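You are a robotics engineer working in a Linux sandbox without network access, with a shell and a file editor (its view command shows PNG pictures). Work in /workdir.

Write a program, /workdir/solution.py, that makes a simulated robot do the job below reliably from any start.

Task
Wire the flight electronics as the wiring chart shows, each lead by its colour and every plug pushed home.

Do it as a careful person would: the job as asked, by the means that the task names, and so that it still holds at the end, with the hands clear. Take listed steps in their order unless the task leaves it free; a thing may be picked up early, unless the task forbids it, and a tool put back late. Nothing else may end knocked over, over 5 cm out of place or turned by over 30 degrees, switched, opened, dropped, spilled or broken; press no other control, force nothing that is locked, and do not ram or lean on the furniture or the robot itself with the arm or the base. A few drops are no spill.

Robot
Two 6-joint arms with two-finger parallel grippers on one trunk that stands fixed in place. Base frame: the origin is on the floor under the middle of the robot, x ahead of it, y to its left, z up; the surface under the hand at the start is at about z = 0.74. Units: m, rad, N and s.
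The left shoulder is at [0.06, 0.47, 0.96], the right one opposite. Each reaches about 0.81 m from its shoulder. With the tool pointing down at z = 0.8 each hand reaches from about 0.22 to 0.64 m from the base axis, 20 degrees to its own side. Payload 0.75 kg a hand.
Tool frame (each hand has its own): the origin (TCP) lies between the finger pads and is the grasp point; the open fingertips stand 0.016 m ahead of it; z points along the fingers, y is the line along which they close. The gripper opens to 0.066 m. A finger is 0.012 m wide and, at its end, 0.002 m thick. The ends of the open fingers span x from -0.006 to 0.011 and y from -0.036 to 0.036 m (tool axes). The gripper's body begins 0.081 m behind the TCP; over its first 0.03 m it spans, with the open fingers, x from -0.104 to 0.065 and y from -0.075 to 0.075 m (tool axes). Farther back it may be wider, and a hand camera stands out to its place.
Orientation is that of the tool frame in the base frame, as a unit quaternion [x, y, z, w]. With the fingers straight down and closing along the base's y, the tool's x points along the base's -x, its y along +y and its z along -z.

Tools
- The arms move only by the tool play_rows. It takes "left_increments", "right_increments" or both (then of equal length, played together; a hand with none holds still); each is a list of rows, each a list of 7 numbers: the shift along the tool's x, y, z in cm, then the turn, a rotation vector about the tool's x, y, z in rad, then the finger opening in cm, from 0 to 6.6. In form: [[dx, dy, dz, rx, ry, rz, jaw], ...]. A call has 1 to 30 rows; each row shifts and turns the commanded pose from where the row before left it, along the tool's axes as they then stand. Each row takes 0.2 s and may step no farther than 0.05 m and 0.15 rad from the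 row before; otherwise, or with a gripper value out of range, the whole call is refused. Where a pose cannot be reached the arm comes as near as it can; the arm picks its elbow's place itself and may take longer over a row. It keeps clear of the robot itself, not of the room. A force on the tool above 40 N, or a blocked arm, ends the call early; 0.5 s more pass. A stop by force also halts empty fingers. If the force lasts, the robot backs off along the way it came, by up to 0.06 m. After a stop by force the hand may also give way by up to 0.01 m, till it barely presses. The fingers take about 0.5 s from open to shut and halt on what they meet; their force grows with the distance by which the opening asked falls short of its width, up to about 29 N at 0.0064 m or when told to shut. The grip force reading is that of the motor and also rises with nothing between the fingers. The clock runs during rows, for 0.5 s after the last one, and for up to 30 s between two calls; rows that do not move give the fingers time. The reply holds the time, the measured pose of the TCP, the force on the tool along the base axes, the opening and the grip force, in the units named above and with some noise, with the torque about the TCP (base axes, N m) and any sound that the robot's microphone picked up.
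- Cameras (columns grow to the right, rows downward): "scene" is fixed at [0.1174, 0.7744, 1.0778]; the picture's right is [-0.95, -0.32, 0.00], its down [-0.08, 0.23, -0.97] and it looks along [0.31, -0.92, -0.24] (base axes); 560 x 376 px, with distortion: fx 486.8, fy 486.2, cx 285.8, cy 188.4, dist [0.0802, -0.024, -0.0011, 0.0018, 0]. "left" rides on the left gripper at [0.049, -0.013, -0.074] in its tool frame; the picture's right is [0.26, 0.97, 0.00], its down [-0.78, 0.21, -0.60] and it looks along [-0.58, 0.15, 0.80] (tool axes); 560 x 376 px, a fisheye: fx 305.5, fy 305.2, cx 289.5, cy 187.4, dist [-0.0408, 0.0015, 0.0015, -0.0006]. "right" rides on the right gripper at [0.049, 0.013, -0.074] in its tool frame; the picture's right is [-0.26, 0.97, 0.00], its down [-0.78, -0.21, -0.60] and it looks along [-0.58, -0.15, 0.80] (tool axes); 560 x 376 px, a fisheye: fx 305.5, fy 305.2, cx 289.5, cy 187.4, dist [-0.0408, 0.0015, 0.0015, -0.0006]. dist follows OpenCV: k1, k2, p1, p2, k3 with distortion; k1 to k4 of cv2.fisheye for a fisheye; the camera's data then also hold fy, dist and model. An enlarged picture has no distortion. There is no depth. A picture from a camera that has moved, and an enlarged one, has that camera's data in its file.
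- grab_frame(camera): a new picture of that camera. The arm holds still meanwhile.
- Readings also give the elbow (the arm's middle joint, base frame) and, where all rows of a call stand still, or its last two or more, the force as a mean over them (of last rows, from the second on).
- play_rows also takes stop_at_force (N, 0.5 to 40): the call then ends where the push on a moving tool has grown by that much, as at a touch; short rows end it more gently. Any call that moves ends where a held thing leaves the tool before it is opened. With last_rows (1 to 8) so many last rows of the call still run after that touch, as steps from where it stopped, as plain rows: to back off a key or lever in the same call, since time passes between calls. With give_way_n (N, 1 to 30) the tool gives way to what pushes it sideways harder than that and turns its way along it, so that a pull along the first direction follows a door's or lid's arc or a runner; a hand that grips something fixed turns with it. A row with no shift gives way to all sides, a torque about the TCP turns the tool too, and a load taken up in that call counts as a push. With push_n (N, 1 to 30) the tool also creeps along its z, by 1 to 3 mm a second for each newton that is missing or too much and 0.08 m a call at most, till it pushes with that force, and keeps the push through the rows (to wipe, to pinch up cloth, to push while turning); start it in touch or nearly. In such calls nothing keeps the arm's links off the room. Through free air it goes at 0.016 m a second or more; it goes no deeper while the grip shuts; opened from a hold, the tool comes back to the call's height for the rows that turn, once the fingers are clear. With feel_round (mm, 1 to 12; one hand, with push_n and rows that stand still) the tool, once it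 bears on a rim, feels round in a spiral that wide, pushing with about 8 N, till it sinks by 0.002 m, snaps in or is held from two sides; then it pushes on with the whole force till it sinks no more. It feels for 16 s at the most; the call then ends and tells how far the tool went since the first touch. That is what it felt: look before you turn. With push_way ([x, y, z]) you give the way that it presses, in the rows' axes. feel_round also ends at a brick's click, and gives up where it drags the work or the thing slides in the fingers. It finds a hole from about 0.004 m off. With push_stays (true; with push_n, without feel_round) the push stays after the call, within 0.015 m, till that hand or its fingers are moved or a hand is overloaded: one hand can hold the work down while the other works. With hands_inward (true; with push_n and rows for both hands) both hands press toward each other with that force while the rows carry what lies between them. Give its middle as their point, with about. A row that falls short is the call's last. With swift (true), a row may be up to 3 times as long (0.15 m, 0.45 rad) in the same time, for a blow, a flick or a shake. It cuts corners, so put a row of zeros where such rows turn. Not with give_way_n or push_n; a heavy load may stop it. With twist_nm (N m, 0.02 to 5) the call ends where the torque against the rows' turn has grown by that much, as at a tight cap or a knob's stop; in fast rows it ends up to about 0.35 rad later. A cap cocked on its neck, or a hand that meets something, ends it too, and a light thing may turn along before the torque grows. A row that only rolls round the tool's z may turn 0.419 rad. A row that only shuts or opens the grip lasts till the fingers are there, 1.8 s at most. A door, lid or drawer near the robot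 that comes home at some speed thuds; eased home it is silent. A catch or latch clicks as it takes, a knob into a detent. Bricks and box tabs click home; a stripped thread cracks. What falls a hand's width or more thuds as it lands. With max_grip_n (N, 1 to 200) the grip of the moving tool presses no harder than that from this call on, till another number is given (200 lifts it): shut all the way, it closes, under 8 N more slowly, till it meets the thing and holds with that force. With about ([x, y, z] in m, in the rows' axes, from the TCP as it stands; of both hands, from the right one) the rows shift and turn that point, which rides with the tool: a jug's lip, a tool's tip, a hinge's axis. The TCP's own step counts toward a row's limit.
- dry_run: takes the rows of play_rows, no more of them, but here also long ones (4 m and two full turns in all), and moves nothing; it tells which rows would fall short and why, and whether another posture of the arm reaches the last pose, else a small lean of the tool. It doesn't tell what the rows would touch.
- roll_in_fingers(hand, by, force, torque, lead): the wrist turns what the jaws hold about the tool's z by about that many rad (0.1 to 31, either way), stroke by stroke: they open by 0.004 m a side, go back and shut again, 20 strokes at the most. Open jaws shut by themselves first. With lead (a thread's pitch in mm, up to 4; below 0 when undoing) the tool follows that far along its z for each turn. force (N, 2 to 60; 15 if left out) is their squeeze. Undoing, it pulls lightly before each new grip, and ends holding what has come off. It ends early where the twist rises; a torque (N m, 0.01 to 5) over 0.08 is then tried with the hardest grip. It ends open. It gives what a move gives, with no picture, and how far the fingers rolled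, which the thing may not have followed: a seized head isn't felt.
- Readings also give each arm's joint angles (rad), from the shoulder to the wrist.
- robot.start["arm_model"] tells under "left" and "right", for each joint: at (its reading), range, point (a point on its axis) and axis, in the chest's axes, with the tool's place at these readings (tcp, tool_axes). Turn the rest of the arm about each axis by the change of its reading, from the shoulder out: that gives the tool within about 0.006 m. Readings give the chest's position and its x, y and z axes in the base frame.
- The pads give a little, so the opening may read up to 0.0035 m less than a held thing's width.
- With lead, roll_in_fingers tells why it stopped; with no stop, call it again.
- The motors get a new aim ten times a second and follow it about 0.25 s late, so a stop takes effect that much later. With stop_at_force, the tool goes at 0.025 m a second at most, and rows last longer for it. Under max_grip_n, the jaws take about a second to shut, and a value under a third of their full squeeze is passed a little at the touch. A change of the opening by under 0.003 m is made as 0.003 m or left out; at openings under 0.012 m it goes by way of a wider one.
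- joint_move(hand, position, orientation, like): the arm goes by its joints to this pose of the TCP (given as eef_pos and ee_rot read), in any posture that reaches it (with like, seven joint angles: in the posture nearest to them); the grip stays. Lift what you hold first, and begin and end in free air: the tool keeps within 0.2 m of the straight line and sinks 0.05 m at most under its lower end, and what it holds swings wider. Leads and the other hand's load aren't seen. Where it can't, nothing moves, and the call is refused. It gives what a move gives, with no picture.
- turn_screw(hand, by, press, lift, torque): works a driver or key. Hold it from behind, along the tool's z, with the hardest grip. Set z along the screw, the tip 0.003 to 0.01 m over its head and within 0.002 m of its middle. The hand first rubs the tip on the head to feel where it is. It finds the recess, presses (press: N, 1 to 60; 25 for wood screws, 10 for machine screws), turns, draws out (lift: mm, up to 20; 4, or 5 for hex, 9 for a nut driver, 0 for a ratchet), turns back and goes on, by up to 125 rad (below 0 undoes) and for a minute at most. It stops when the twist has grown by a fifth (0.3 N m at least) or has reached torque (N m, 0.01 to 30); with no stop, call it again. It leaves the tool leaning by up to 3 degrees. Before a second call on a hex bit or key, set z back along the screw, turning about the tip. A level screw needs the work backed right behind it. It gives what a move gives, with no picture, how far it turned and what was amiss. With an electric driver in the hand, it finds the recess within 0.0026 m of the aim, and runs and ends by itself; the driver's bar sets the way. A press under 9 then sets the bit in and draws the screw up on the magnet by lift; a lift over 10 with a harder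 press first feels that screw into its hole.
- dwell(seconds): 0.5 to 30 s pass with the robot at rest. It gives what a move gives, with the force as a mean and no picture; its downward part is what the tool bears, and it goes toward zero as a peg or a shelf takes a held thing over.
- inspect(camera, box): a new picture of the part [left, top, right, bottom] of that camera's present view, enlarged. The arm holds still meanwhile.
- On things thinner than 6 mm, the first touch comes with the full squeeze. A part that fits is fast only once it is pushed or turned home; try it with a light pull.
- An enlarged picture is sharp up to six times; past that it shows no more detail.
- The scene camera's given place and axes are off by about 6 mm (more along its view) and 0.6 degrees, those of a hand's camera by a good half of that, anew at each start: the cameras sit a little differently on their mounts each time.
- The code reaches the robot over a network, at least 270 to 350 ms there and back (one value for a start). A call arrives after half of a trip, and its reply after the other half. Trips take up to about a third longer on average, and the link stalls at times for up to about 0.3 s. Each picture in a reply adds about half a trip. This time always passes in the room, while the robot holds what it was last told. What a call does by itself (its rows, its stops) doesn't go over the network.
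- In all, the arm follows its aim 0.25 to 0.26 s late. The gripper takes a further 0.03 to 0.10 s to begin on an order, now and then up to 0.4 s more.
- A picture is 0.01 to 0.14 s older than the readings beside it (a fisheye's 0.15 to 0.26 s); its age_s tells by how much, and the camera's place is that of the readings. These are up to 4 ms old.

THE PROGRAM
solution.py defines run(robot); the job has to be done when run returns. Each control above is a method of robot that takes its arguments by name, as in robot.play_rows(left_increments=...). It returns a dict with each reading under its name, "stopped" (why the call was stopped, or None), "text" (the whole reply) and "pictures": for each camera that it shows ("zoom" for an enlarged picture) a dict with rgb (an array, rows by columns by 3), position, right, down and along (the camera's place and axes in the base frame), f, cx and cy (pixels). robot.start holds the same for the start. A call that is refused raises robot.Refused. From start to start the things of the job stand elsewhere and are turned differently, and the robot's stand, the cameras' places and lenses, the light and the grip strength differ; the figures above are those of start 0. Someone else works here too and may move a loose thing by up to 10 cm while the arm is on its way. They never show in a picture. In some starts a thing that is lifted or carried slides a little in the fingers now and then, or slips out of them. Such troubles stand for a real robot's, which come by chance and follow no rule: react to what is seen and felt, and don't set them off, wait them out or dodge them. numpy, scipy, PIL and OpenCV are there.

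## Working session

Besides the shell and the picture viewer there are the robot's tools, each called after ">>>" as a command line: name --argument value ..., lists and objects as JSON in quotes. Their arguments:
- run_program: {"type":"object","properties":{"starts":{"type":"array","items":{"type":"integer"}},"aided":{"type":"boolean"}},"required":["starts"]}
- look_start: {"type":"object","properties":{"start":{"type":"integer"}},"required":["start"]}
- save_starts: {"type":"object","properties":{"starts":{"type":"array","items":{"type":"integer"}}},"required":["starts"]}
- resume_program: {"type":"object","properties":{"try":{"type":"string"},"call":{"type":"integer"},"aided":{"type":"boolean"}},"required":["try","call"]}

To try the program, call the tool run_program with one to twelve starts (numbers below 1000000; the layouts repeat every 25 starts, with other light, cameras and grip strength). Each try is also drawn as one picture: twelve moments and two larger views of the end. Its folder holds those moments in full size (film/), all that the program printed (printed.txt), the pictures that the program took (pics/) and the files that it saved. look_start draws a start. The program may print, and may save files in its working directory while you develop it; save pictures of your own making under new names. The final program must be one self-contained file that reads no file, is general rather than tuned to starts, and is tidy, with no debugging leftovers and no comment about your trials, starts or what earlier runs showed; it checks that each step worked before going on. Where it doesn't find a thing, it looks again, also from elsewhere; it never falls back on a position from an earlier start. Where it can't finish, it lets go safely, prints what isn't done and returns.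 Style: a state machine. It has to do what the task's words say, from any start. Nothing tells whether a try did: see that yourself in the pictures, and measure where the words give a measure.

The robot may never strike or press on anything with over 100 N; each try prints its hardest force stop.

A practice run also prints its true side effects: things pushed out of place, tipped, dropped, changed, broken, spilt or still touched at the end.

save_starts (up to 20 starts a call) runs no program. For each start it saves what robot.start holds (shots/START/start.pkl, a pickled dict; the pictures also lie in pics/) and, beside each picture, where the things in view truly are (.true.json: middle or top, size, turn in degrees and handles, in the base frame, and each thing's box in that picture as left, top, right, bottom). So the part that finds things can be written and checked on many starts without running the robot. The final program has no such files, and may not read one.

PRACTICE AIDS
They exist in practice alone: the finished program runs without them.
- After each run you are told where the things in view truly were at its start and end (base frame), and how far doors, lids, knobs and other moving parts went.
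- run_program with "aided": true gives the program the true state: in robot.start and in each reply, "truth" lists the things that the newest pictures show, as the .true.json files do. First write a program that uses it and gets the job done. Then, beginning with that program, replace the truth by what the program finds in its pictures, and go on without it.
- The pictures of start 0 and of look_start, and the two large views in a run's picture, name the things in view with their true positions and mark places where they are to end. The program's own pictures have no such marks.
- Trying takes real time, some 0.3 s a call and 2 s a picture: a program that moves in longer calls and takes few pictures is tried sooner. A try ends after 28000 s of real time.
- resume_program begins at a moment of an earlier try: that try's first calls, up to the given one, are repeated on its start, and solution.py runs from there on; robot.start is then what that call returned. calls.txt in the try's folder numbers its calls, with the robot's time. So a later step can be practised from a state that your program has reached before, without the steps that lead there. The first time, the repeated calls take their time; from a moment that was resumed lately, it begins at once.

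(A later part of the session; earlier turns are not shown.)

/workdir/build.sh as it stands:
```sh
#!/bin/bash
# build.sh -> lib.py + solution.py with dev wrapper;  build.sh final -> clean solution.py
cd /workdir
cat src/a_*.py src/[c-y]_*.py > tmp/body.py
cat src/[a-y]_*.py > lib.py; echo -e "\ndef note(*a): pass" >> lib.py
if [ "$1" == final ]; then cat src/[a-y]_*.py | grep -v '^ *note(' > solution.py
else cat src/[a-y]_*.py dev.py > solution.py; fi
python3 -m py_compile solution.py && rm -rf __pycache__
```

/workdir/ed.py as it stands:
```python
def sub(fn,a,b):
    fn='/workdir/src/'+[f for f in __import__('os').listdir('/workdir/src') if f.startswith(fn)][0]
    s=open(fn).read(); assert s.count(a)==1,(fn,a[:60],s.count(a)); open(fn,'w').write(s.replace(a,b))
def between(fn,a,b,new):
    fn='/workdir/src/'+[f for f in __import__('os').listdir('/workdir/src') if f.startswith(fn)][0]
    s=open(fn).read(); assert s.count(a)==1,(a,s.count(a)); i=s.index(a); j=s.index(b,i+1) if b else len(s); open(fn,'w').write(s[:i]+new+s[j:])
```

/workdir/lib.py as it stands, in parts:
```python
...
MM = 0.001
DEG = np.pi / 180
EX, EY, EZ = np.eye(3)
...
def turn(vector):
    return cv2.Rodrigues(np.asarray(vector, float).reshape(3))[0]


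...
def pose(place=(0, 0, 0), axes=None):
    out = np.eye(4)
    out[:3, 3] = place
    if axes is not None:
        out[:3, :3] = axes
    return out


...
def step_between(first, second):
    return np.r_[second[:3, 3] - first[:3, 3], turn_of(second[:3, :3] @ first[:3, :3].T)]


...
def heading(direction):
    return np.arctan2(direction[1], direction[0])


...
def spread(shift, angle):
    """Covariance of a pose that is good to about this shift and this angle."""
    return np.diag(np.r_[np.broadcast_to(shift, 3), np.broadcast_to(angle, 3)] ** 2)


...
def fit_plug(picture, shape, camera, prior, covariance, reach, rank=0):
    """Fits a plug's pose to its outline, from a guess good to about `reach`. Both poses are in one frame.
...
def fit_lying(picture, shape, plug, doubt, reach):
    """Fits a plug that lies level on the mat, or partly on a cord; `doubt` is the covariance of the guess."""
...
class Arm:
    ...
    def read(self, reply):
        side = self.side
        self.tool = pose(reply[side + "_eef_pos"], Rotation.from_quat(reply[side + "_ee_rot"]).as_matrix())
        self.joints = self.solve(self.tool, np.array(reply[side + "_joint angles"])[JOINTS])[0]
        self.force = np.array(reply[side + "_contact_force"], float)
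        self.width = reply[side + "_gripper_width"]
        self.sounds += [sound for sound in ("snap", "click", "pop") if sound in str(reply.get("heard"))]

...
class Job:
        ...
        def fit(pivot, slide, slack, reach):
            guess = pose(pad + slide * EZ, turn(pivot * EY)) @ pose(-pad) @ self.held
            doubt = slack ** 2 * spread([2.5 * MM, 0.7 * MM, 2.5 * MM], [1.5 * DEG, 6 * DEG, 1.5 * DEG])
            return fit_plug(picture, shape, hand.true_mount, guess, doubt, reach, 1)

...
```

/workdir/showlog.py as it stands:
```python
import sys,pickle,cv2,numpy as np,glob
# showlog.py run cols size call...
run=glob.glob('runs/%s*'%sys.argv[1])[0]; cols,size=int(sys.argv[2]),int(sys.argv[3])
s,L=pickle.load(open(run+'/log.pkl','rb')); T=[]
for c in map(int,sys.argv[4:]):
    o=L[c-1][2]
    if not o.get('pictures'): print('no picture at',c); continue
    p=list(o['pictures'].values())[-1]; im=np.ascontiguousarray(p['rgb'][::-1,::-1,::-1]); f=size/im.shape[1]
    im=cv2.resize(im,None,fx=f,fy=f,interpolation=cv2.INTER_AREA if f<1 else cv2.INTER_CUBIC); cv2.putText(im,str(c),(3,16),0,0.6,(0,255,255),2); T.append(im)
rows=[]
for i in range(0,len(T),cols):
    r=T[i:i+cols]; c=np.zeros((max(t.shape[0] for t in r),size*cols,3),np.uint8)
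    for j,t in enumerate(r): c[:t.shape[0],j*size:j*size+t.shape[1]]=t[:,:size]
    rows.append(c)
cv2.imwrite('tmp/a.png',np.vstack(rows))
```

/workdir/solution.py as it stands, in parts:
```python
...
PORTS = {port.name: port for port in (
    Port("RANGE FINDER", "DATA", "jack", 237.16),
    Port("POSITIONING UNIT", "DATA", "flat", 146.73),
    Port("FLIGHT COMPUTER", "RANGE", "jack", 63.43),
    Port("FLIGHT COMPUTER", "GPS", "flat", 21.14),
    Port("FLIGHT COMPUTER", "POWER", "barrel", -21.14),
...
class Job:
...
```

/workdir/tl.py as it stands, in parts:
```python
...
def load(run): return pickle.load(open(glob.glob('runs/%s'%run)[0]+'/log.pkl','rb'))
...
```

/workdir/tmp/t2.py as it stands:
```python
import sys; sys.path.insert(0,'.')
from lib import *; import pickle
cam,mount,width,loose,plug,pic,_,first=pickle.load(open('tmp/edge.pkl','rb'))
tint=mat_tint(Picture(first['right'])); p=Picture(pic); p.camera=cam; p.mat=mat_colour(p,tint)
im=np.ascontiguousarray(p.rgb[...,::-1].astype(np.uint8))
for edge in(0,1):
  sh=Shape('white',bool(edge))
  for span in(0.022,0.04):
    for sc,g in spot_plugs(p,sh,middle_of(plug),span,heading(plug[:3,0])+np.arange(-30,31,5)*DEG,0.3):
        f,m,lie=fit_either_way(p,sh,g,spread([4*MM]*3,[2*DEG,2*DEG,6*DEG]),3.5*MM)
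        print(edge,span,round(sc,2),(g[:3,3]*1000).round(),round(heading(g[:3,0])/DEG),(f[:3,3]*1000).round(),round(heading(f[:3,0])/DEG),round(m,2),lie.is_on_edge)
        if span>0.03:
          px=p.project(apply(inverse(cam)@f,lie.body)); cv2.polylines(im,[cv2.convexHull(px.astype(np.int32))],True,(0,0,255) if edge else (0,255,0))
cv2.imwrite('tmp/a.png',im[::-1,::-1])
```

View /workdir/tmp/a.png

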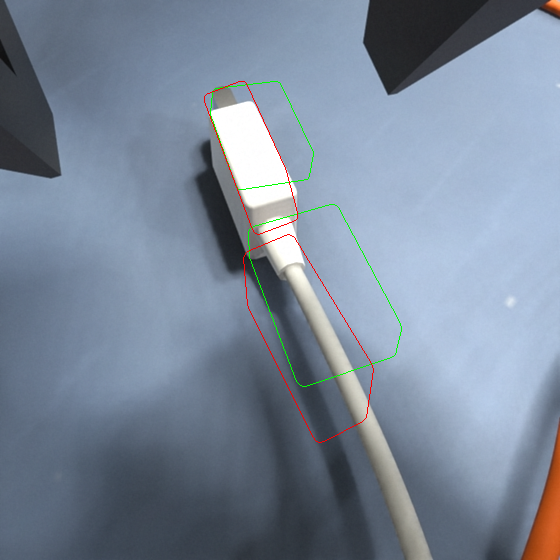

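```bash
cd /workdir && cat > tmp/e3.py <<'E'
from ed import *
between('d','def fit_lying','def fit_either_way','''def fit_lying(picture, shape, plug, doubt, reach):
    """Fits a plug that lies level on the mat, or is tilted by a cord; `doubt` is the covariance of the guess."""
    level = pose(plug[:3, 3], turn(heading(plug[:3, 0]) * EZ))
    fitted, match = fit_plug(picture, shape, picture.camera, level, doubt, reach)
    if match < 0.85:
        rolls = [0] if shape.is_round else [0, -20 * DEG, 20 * DEG]
        guesses = [level @ pose(-back * EX, turn(roll * EX)) for back in (0, 5 * MM) for roll in rolls]
        fits = [fit_plug(picture, shape, picture.camera, guess, doubt + spread(2 * MM, 6 * DEG), reach)
                for guess in guesses]
        tilted = max(fits, key=lambda fit: fit[1] * (fit[0][2, 2] > np.cos(40 * DEG)))
        if tilted[1] > match + 0.08 and tilted[0][2, 2] > np.cos(40 * DEG):
            return tilted
    return fitted, match


''')
E
python3 -c "import sys; sys.path.insert(0,'.'); exec(open('tmp/e3.py').read())" && ./build.sh; sed -i 's/round(m,2),lie.is_on_edge/round(m,2),lie.is_on_edge,f[2,:3].round(2).tolist()/' tmp/t2.py; time python3 tmp/t2.py
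```

```text
0 0.022 0.73 [-150. -284.    5.] -123 [-145. -276.    6.] -122 0.65 True [-0.1, -0.24, 0.96]
0 0.022 0.31 [-127. -251.    5.] -118 [-135. -253.   10.] -131 0.09 False [0.0, 0.01, 1.0]
0 0.04 0.73 [-150. -284.    5.] -123 [-145. -276.    6.] -122 0.65 True [-0.1, -0.24, 0.96]
0 0.04 0.32 [-129. -248.    5.] -123 [-131. -250.    7.] -121 0.1 False [-0.0, 0.02, 1.0]
1 0.022 0.94 [-147. -280.   10.] -123 [-145. -275.    5.] -123 0.68 True [-0.21, -0.26, 0.94]
1 0.022 0.35 [-122. -251.   10.] -113 [-121. -248.    7.] -114 0.16 True [0.0, 0.01, 1.0]
1 0.04 0.94 [-147. -280.   10.] -123 [-145. -275.    5.] -123 0.68 True [-0.21, -0.26, 0.94]
1 0.04 0.37 [-121. -249.   10.] -113 [-120. -247.    9.] -114 0.15 True [0.0, -0.01, 1.0]
real	0m2.002s
user	0m2.169s
sys	0m0.036s
```

View /workdir/tmp/a.png

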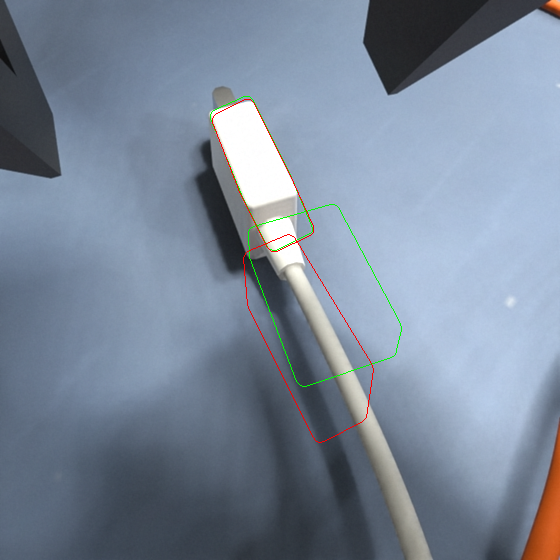

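```bash
cd /workdir && cat >> dev.py <<'E'
PRESET=None; ONLY=None
def preset():
    init=Job.__init__
    def patched(s,robot):
        init(s,robot); s.is_reviewed=True
        for name in PRESET: port=PORTS[name]; s.lead_at[port].filled.append(port); s.snapped.add(port)
        for lead in s.leads:
            if ONLY and lead.colour not in ONLY: lead.tries=99
    Job.__init__=patched
E
./build.sh; cat >> solution.py <<'E'
PRESET=['FLIGHT COMPUTER LINK','FLIGHT COMPUTER POWER','POWER MODULE 12 V','SURVEY CAMERA VIDEO']; ONLY=['white']; LIMIT=110; preset()
Job.review=lambda s: None
E
```

```text
(no output)
```

>>> resume_program --try "020_start2" --call 240

```text
start 2: the program ran to its end; ended at 624 s after 110 calls; force stops 1, the hardest at 40 N; side effects: none; picture: runs/021_start2/film.png
truly, at the start (base frame, m): green lead middle [0.362, 0.06, 0.742]; green plug middle [0.482, 0.097, 0.745], turned -86.0 degrees; green plug middle [0.486, 0.042, 0.745], turned -86.0 degrees; blue lead middle [0.393, 0.25, 0.742]; blue plug middle [0.517, 0.252, 0.745], turned -102.0 degrees; blue plug middle [0.505, 0.198, 0.745], turned -102.0 degrees; red lead middle [0.362, -0.121, 0.743]; red plug middle [0.48, -0.153, 0.746], turned -113.0 degrees; red plug middle [0.457, -0.202, 0.746], turned -115.0 degrees; yellow lead middle [0.342, -0.091, 0.743]; yellow plug middle [0.464, -0.057, 0.746], turned -87.0 degrees; yellow plug middle [0.465, -0.11, 0.747], turned -89.0 degrees; orange lead middle [0.296, -0.37, 0.742]; orange plug middle [0.419, -0.38, 0.746], turned -108.0 degrees; orange plug middle [0.402, -0.433, 0.746], turned -108.0 degrees; white lead middle [0.31, -0.293, 0.742]
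truly, at the end (base frame, m): green lead middle [0.362, 0.06, 0.742]; green plug middle [0.482, 0.097, 0.745], turned -86.0 degrees; green plug middle [0.486, 0.042, 0.745], turned -86.0 degrees; blue lead middle [0.393, 0.25, 0.742]; blue plug middle [0.517, 0.252, 0.745], turned -102.0 degrees; blue plug middle [0.505, 0.198, 0.745], turned -102.0 degrees; red lead middle [0.415, -0.063, 0.752]; red plug middle [0.478, -0.158, 0.746], turned -132.0 degrees; red plug middle [0.545, -0.036, 0.773], turned -90.0 degrees; yellow lead middle [0.395, -0.09, 0.747]; yellow plug middle [0.547, -0.078, 0.772], turned -90.0 degrees; yellow plug middle [0.469, -0.114, 0.747], turned -67.0 degrees; orange lead middle [0.389, -0.271, 0.75]; orange plug middle [0.545, -0.197, 0.773], turned -89.0 degrees; orange plug middle [0.405, -0.432, 0.746], turned -148.0 degrees; white lead middle [0.448, -0.305, 0.77]
n>=LIMIT: raise RuntimeError('call limit')
                   ^^^^^^^^^^^^^^^^^^^^^^^^^^^^^^^^
RuntimeError: call limit
```

```bash
cd /workdir; python3 sm.py 021; grep -E "found|hover |close|spot|grasp|held|lying|push|poke|TEXT" runs/021_start2/trace.txt | grep -v STATE | sed -e "s/'green.*'white'/'white'/" | cut -c1-170 | tail -n +5 | head -70
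```

```text
##### runs/021_start2

16 white VR VIDEO: |G19 r15/18 s15.8 nh
21 white VR VIDEO: |G23 r15/18 s15.8 |G25 r5/18 s20.2R w10.0
34 white VR VIDEO: |G36 r5/18 s20.2R w10.0
45 white VR VIDEO: |G47 r15/18 s20.2R w10.0
56 white VR VIDEO: nf sea1
60 white VR VIDEO: |G62 r15/18 s20.2R nh
64 white VR VIDEO: |G66 r15/18 s20.2R nc
70 white VR VIDEO: nf sea1
74 white VR VIDEO: nf sea5
86 white VR VIDEO: nf sea3 <F40> MISHAP(are from after the stop); the commanded pose is now the measured one /) recover sea8
19 lying {'white': [(-125, -263, -120)]}
19 found [-131.7 -276.3 2.5 15.8 -30.7 -117.7]  0.94
19 grasp right pitch 15 station 18 opening 33.4 aside 0.0 spare 15.8 
21 hover [-154.4 -289.3 -5.9 -2.3 0.5 -120.1]  0.34
23 lying {'white': [(-125, -263, -120)]}
23 found [-130.9 -277.0 0.2 15.7 -28.3 -117.8]  0.95
23 grasp right pitch 15 station 18 opening 33.4 aside 0.0 spare 15.8 
25 hover [-144.0 -277.5 10.5 1.9 -3.9 -120.6] edge 0.74
25 spot [-155.0 -289.0] 0.16
25 grasp right pitch 5 station 18 opening 24.5 aside 0.0 spare 20.2 relay
27 hover [-143.5 -276.4 11.2 1.2 -3.6 -120.6] edge 0.93
29 close [-144.2 -276.5 11.0 1.3 -3.4 -120.5] 0.75
36 lying {'white': [(-147, -310, -30)]}
36 found [-142.7 -314.9 9.2 -0.6 -0.1 -33.4] edge 0.85
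36 spot [-155.0 -290.9] 0.16
36 grasp right pitch 5 station 18 opening 24.5 aside 0.0 spare 20.2 relay
38 hover [-145.2 -315.2 12.3 13.1 -4.3 -30.8] edge 0.93
40 close [-145.1 -315.4 12.1 13.5 -4.4 -30.8] 0.86
47 lying {'white': [(-153, -292, -20)]}
47 found [-144.9 -293.0 11.3 23.6 -4.3 -15.6] edge 0.94
47 spot [-155.0 -287.0] 0.14
47 grasp right pitch 15 station 18 opening 24.5 aside 0.0 spare 20.2 relay
49 hover [-146.3 -292.4 15.2 21.2 -3.0 -16.0] edge 0.89
51 close [-146.2 -292.8 14.6 21.4 -3.2 -15.8] 0.88
58 lying {'white': [(-170, -287, 0)]}
58 found [-161.7 -288.2 17.3 -20.3 -0.6 -4.4]  0.19
60 lying {'white': [(-146, -295, -20)]}
62 lying {'white': [(-148, -293, -20)]}
62 found [-142.1 -298.1 8.9 23.5 -6.1 -21.8] edge 0.97
62 spot [-155.0 -292.1] 0.14
62 grasp right pitch 15 station 18 opening 24.5 aside 0.0 spare 20.2 relay
64 hover None  0.00
66 lying {'white': [(-156, -292, -22)]}
66 found [-144.0 -298.4 10.6 23.4 -3.7 -23.1] edge 0.64
66 spot [-155.0 -292.4] 0.14
66 grasp right pitch 15 station 18 opening 24.5 aside 0.0 spare 20.2 relay
68 hover [-149.3 -298.0 16.7 23.8 11.9 -18.8] edge 0.89
70 close [-147.5 -299.7 16.4 0.3 2.4 -21.0] 0.35
72 lying {'white': [(-158, -292, -23)]}
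72 found [-144.0 -298.4 5.2 0.0 0.0 -23.2]  0.00
74 lying {'white': [(-23, -241, 80)]}
76 lying {'white': [(-23, -241, 80)]}
76 found [-20.0 -225.9 5.2 0.0 0.0 80.0]  0.00
78 lying {'green': [(-80, 113, 10), (-76, 55, 0)], 'blue': [(-44, 270, -10), (-57, 215, -10)], 'red': [(-83, -142, -40)], 'orange': [(-155, -420, -60)]}
80 lying {'green': [(-80, 113, 10), (-76, 55, 0)], 'blue': [(-44, 270, -10), (-57, 215, -10)], 'red': [(-83, -142, -40)], 'orange': [(-155, -420, -60)]}
82 lying {'green': [(-80, 113, 10), (-76, 55, 0)], 'blue': [(-44, 270, -10), (-57, 215, -10)], 'red': [(-83, -142, -40)], 'orange': [(-155, -420, -60)]}
84 lying {'green': [(-80, 113, 10), (-76, 55, 0)], 'blue': [(-44, 270, -10), (-57, 215, -10)], 'red': [(-83, -142, -40)], 'orange': [(-155, -420, -60)]}
86 lying {'white': [(-29, -313, -100)]}
88 lying {'white': [(-29, -313, -100)]}
88 found [-32.0 -328.1 5.2 -0.0 -0.0 -100.0]  0.00
90 lying {'green': [(-80, 113, 10), (-76, 55, 0)], 'blue': [(-44, 270, -10), (-57, 215, -10)], 'red': [(-83, -142, -40)], 'orange': [(-161, -410, 120)]}
92 lying {'green': [(-80, 113, 10), (-76, 55, 0)], 'blue': [(-44, 270, -10), (-57, 215, -10)], 'red': [(-83, -142, -40)], 'orange': [(-161, -410, 120)]}
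93   TEXT t=586 stopped in row 15 (right hand): the force on the tool passed its limit at 40 N (the readings are from after the stop); the commanded pose is now the measu
96 lying {'green': [(-80, 113, 10), (-76, 55, 0)], 'blue': [(-44, 270, -10), (-57, 215, -10)], 'red': [(-83, -142, -40)], 'orange': [(-161, -410, 120)]}
98 lying {'green': [(-82, 113, 10), (-76, 55, 0)], 'blue': [(-44, 270, -10), (-57, 215, -10)], 'red': [(-83, -142, -40)], 'yellow': [(-91, -101, 20)], 'orange': [(-161, -
100 lying {'green': [(-82, 113, 10), (-76, 55, 0)], 'blue': [(-44, 270, -10), (-57, 215, -10)], 'red': [(-79, -141, -40)], 'yellow': [(-96, -95, 30)], 'orange': [(-161, -
102 lying {'green': [(-77, 113, 0), (-72, 57, 0)], 'blue': [(-56, 273, -10), (-57, 215, -10)], 'red': [(-79, -141, -40)], 'yellow': [(-100, -99, 30)], 'orange': [(-161, -
104 lying {'green': [(-77, 113, 0), (-72, 56, 0)], 'blue': [(-56, 273, -10), (-57, 215, -10)], 'red': [(-79, -141, -40)], 'yellow': [(-100, -99, 30)], 'orange': [(-161, -
107 lying {'green': [(-78, 115, 0), (-72, 56, 0)], 'blue': [(-56, 273, -10), (-57, 215, -10)], 'red': [(-79, -141, -40)], 'yellow': [(-100, -99, 30)], 'orange': [(-161, -
109 lying {'green': [(-76, 114, 0), (-72, 57, 0)], 'blue': [(-42, 272, -10), (-54, 217, -10)], 'red': [(-79, -141, -40)], 'yellow': [(-100, -99, 30)], 'orange': [(-161, -
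```

```bash
cd /workdir && python3 showlog.py 021_start2 3 420 36 49 58 64 72 92 >/dev/null; python3 - <<'E'
import pickle,numpy as np
s,L=pickle.load(open('runs/021_start2/log.pkl','rb'))
for i in (89,91,93,94,95):
    n,k,o,_=L[i-1]
    if 'clock' in o: print(i,n,len(k.get('right_increments',[])),o['right_eef_pos'],o['right_ee_rot'],o['right_contact_force'],o['right_joint angles'],o['right_elbow'])
print(np.round(L[92][1]['right_increments'],2))
E
```

```text
89 play_rows 15 [0.3866, -0.58, 1.0274] [0.178, 0.86, -0.367, 0.305] [6.9, 1.9, -0.8] [0.152, -0.26, 0.0, 2.276, -1.131, 1.066, 1.126] [0.0401, -0.473, 1.2651]
91 play_rows 17 [0.3727, -0.4687, 0.9271] [0.21, 0.895, -0.205, 0.336] [-0.5, 1.6, 4.7] [0.456, -0.161, 0.0, 2.464, -1.093, 0.876, 1.674] [0.0702, -0.4649, 1.2659]
93 play_rows 17 [0.5345, -0.366, 0.79] [0.175, 0.92, -0.193, 0.293] [7.1, 4.1, -3.1] [0.475, 0.642, 0.0, 1.77, -1.063, 0.791, 1.655] [0.2631, -0.3662, 1.1642]
94 play_rows 5 [0.5232, -0.3572, 0.8113] [0.174, 0.919, -0.193, 0.296] [9.1, 4.2, -7.2] [0.506, 0.579, 0.0, 1.801, -1.031, 0.827, 1.639] [0.247, -0.366, 1.178]
95 play_rows 13 [0.3109, -0.4954, 0.8578] [0.004, 0.999, 0.01, 0.041] [4.1, 0.3, -2.1] [-0.126, -0.129, 0.0, 2.468, 0.045, 0.726, -0.15] [0.0801, -0.4731, 1.2651]
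[[-0.09 -1.97 -0.4   0.1   0.01 -0.07  6.6 ]
 [ 0.04 -2.   -0.2   0.1   0.01 -0.07  6.6 ]
 [ 0.    2.68 -0.1  -0.03  0.03  0.04  6.6 ]
 [ 0.12  2.68 -0.02 -0.03  0.03  0.04  6.6 ]
 [-0.51  2.9   0.6  -0.03 -0.01 -0.01  6.6 ]
 [-0.36  2.75  0.83 -0.03 -0.   -0.01  6.6 ]
 [-0.26  2.59  1.04 -0.03  0.   -0.01  6.6 ]
 [-0.13  2.5   1.23 -0.03  0.01 -0.    6.6 ]
 [-0.22  2.28  1.42 -0.02  0.01 -0.    6.6 ]
 [-0.25  2.11  1.6  -0.02  0.   -0.    6.6 ]
 [-0.37  1.86  1.78 -0.01 -0.   -0.    6.6 ]
 [-0.36  1.76  1.93 -0.01 -0.01 -0.    6.6 ]
 [-0.41  1.57  2.09 -0.01 -0.01  0.    6.6 ]
 [ 0.    0.    0.    0.    0.    0.    6.6 ]
 [ 0.    0.    0.    0.    0.    0.    6.6 ]
 [ 0.    0.    0.    0.    0.    0.    6.6 ]
 [ 0.    0.    0.    0.    0.    0.    6.6 ]]
```

View /workdir/tmp/a.png

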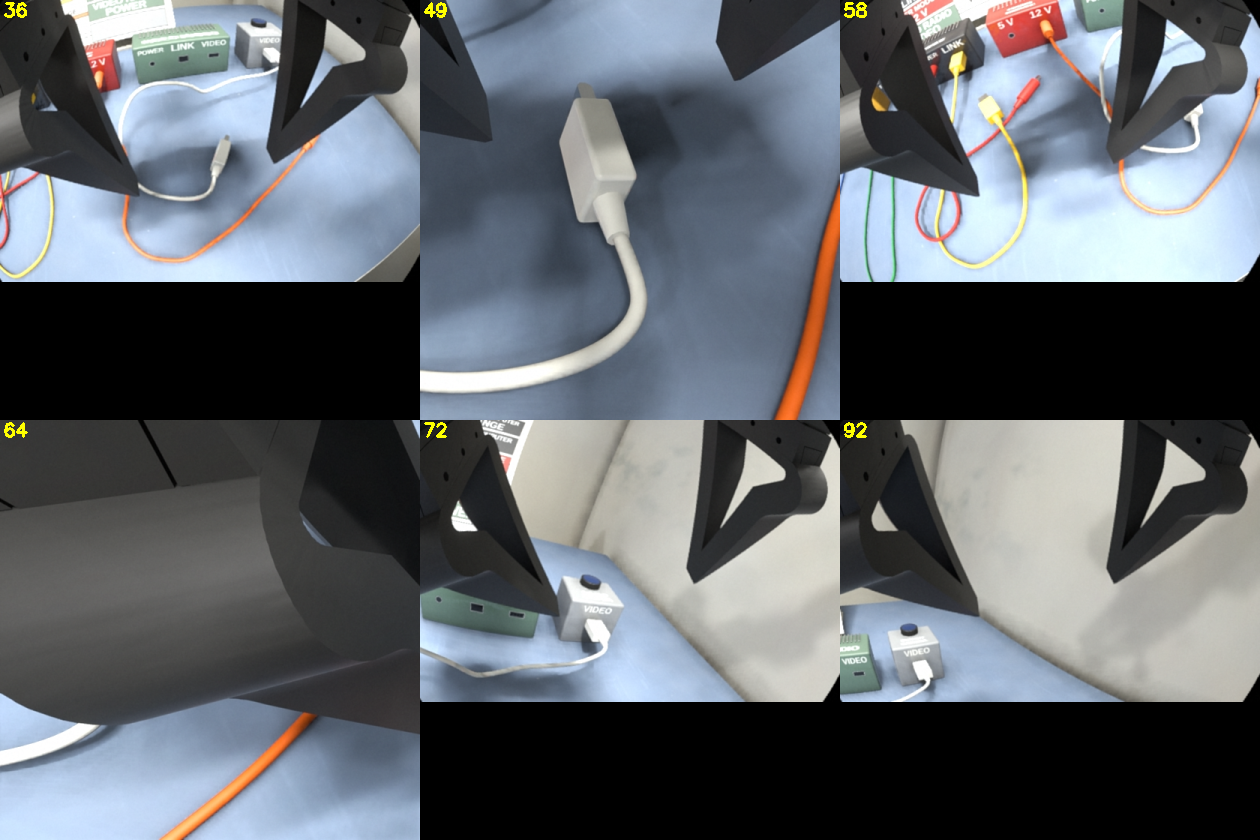

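```bash
cd /workdir && cat > t_aim.py <<'E'
import pickle,numpy as np,sys,glob
from lib import *
np.set_printoptions(suppress=True,precision=2,linewidth=200)
s,L=pickle.load(open(glob.glob('runs/%s*'%sys.argv[1])[0]+'/log.pkl','rb')); side=sys.argv[2]; a,b=int(sys.argv[3]),int(sys.argv[4])
P=lambda o: pose(o[side+'_eef_pos'],Rotation.from_quat(o[side+'_ee_rot']).as_matrix())
aim=P(s)
for i,(n,k,o,_) in enumerate(L,1):
    if side+'_increments' in k:
        for r in k[side+'_increments']: aim=aim@pose(np.array(r[:3])/100,turn(np.array(r[3:6])))
        d=step_between(aim,P(o))
        if a<=i<=b: print(i,len(k[side+'_increments']),'t%.0f'%o['clock'],(d*[1e3,1e3,1e3,57,57,57]).round().astype(int),np.array(o[side+'_joint angles']),'w%.0f'%(1000*o[side+'_gripper_width']))
        if o['stopped']: aim=P(o)
print(np.array(s['arm_model'][side]['range']).T)
E
python3 t_aim.py 021_start2 right 28 72
```

```text
28 6 t442 [ 3 -1  8  0 -1  0] [ 0.5   0.59  0.    1.71 -0.07  0.93  2.65] w20
30 8 t445 [ 3 -1  8  0 -1  0] [ 0.5   0.64  0.    1.71 -0.07  0.89  2.66] w20
31 2 t446 [ 3 -1  8  0 -1  0] [ 0.5   0.64  0.    1.71 -0.07  0.89  2.66] w10
32 29 t453 [-2 -1  7  0 -1  0] [ 0.05  0.55  0.    2.22  1.41  0.79 -1.16] w10
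33 2 t455 [-1  0  7  0 -1  0] [ 0.05  0.55  0.    2.22  1.41  0.79 -1.17] w20
34 7 t458 [ 0  1  1  0 -1  0] [-0.08  0.4   0.    2.26  1.23  0.88 -1.07] w20
35 14 t461 [-2 -2  4  0 -1  0] [ 0.62  0.14  0.    2.15 -0.08  0.8   0.67] w66
37 12 t466 [ 0  1  8  0 -1  0] [ 0.48  0.34  0.    2.03 -0.15  0.73  1.18] w50
39 6 t469 [ 1  1  8  0 -1  0] [ 0.47  0.41  0.    2.05 -0.16  0.63  1.14] w25
41 8 t472 [-3 -2  7  0 -1  0] [ 0.47  0.47  0.    2.05 -0.17  0.59  1.15] w25
42 2 t474 [-2 -1  7  0 -1  0] [ 0.47  0.47  0.    2.05 -0.17  0.59  1.16] w10
43 21 t479 [-2  1  7  0 -1  0] [ 0.05  0.55  0.    2.23  1.42  0.79 -1.17] w10
44 2 t481 [-1  2  7  0 -1  0] [ 0.05  0.55  0.    2.23  1.42  0.79 -1.18] w25
45 7 t484 [0 1 1 0 0 0] [-0.08  0.39  0.    2.27  1.23  0.87 -1.05] w25
46 13 t487 [-2 -3  4  0 -1  0] [ 0.61  0.13  0.    2.16 -0.08  0.79  0.67] w66
48 10 t492 [-2 -3  3 -1 -1  0] [ 0.61  0.29  0.    2.17 -0.44  0.56  1.26] w50
50 6 t494 [-1 -3  5 -1 -1  0] [ 0.59  0.37  0.    2.15 -0.49  0.49  1.31] w25
52 8 t497 [-1 -3  5 -1 -1  0] [ 0.59  0.44  0.    2.14 -0.55  0.44  1.37] w25
53 2 t499 [-1 -3  5 -1 -1  0] [ 0.59  0.44  0.    2.14 -0.55  0.44  1.36] w10
54 19 t500 [  4   8   8 -28   4 -16] [0.45 0.36 0.   2.31 0.08 0.07 0.7 ] w10
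55 2 t502 [  4   8   8 -28   4 -16] [0.45 0.36 0.   2.31 0.09 0.06 0.7 ] w25
56 8 t505 [  7  28  -1 -28   4 -16] [ 0.6   0.33  0.    2.16 -0.05  0.61  1.08] w25
57 9 t508 [ 34  65 -44 -29   4 -16] [0.67 0.35 0.   1.94 0.37 0.75 0.3 ] w66
59 12 t512 [ 16 101  13 -28   3 -16] [ 0.82 -0.03  0.    2.3   0.15  0.82  0.69] w66
61 9 t516 [ -2  76  26 -28   4 -16] [0.55 0.04 0.   2.22 0.1  0.93 0.44] w66
63 12 t521 [-20  56  70 -27   3 -16] [ 0.51  0.15  0.    2.25 -0.18  1.08  1.07] w50
65 12 t525 [-17  43  49 -27   3 -16] [ 0.51  0.18  0.    2.12 -0.33  0.96  0.69] w66
67 12 t530 [-18  25  62 -27   3 -16] [ 0.53  0.27  0.    2.17 -0.58  0.9   1.38] w50
69 11 t533 [-20  13  62 -27   3 -16] [ 0.53  0.31  0.    2.19 -0.93  0.82  1.57] w25
71 13 t537 [-16  36  45 -28   4 -16] [ 0.59  0.27  0.    2.03 -0.93  1.    1.25] w66
[[-3.05 -1.82  0.    0.03 -3.05 -1.83 -3.05]
 [ 3.05  1.22  0.    3.11  3.05  2.2   3.05]]
```

```bash
cd /workdir && python3 - <<'E'
import pickle,numpy as np
np.set_printoptions(suppress=True,precision=2,linewidth=200)
s,L=pickle.load(open('runs/021_start2/log.pkl','rb'))
n,k,o,_=L[53]; print(o['text'],o['stopped']); print(np.array(k['right_increments']))
print(L[52][2]['clock'],L[54][2]['clock'])
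n,k,o,_=L[54]; print(np.array(k['right_increments']))
E
```

```text
clock: 500.3
left_eef_pos: [0.3381, 0.2993, 0.9336]
left_ee_rot: [-0.001, 0.999, -0.004, 0.049]
left_contact_force: [0.5, 0.5, -0.1]
left_torque: [-0.01, -0.03, 0.02]
left_gripper_width: 0.066
left_finger_force: 0.0
left_joint angles: [0.578, -0.068, 0.0, 2.091, -0.052, 1.033, 0.604]
left_elbow: [0.093, 0.449, 1.263]
right_eef_pos: [0.4007, -0.3028, 0.7713]
right_ee_rot: [0.161, 0.965, 0.122, 0.167]
right_contact_force: [7.4, 4.7, -6.8]
right_torque: [-0.12, 0.23, 0.06]
right_gripper_width: 0.01
right_finger_force: 33.0
right_joint angles: [0.454, 0.358, 0.0, 2.306, 0.082, 0.065, 0.703]
right_elbow: [0.2041, -0.3999, 1.2199]
right hand out of reach, approached as far as the arm can: row 4 (row 4: the arm can't take that pose from this posture; short by 0.003 m and 0.087 rad)
right joints allow a turn about the tool's z of: [2.618, -4.014]
chest position: [0.0, 0.0002, 0.9601]
chest axes: [[1.0, 0.0, 0.0], [0.0, 1.0, 0.0], [0.0, 0.0, 1.0]] None
[[-0.26 -0.34 -0.9  -0.1  -0.01  0.03  0.  ]
 [-0.17 -0.15 -0.22 -0.09 -0.    0.03  0.  ]
 [-0.22 -0.17 -0.22 -0.09 -0.    0.03  0.  ]
 [-0.06 -0.21 -0.22 -0.09  0.    0.03  0.  ]
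 [-0.38  0.42 -1.09  0.   -0.    0.    0.  ]
 [-0.83  1.14 -1.13 -0.02 -0.01 -0.    0.  ]
 [-0.31  0.5  -1.1  -0.    0.   -0.    0.  ]
 [ 1.19 -1.31  0.55 -0.06  0.06 -0.02  0.  ]
 [ 0.02 -0.04 -0.21 -0.09  0.03 -0.02  0.  ]
 [ 0.03 -0.02 -0.21 -0.09  0.03 -0.02  0.  ]
 [ 0.04  0.   -0.21 -0.09  0.03 -0.02  0.  ]
 [-0.6   0.3  -0.19 -0.1   0.02 -0.04  0.  ]
 [ 0.19 -0.9   0.83  0.   -0.    0.    0.  ]
 [ 0.26 -0.91  0.83  0.   -0.   -0.    0.  ]
 [ 0.26 -0.91  0.83  0.   -0.   -0.    0.  ]
 [ 0.17 -0.59  0.54  0.   -0.   -0.    0.  ]
 [ 0.    0.    0.    0.    0.    0.    0.  ]
 [ 0.    0.    0.    0.    0.    0.    0.  ]
 [ 0.    0.    0.    0.    0.    0.    0.  ]]
498.6 502.5
[[0.   0.   0.   0.   0.   0.   2.45]
 [0.   0.   0.   0.   0.   0.   2.45]]
```

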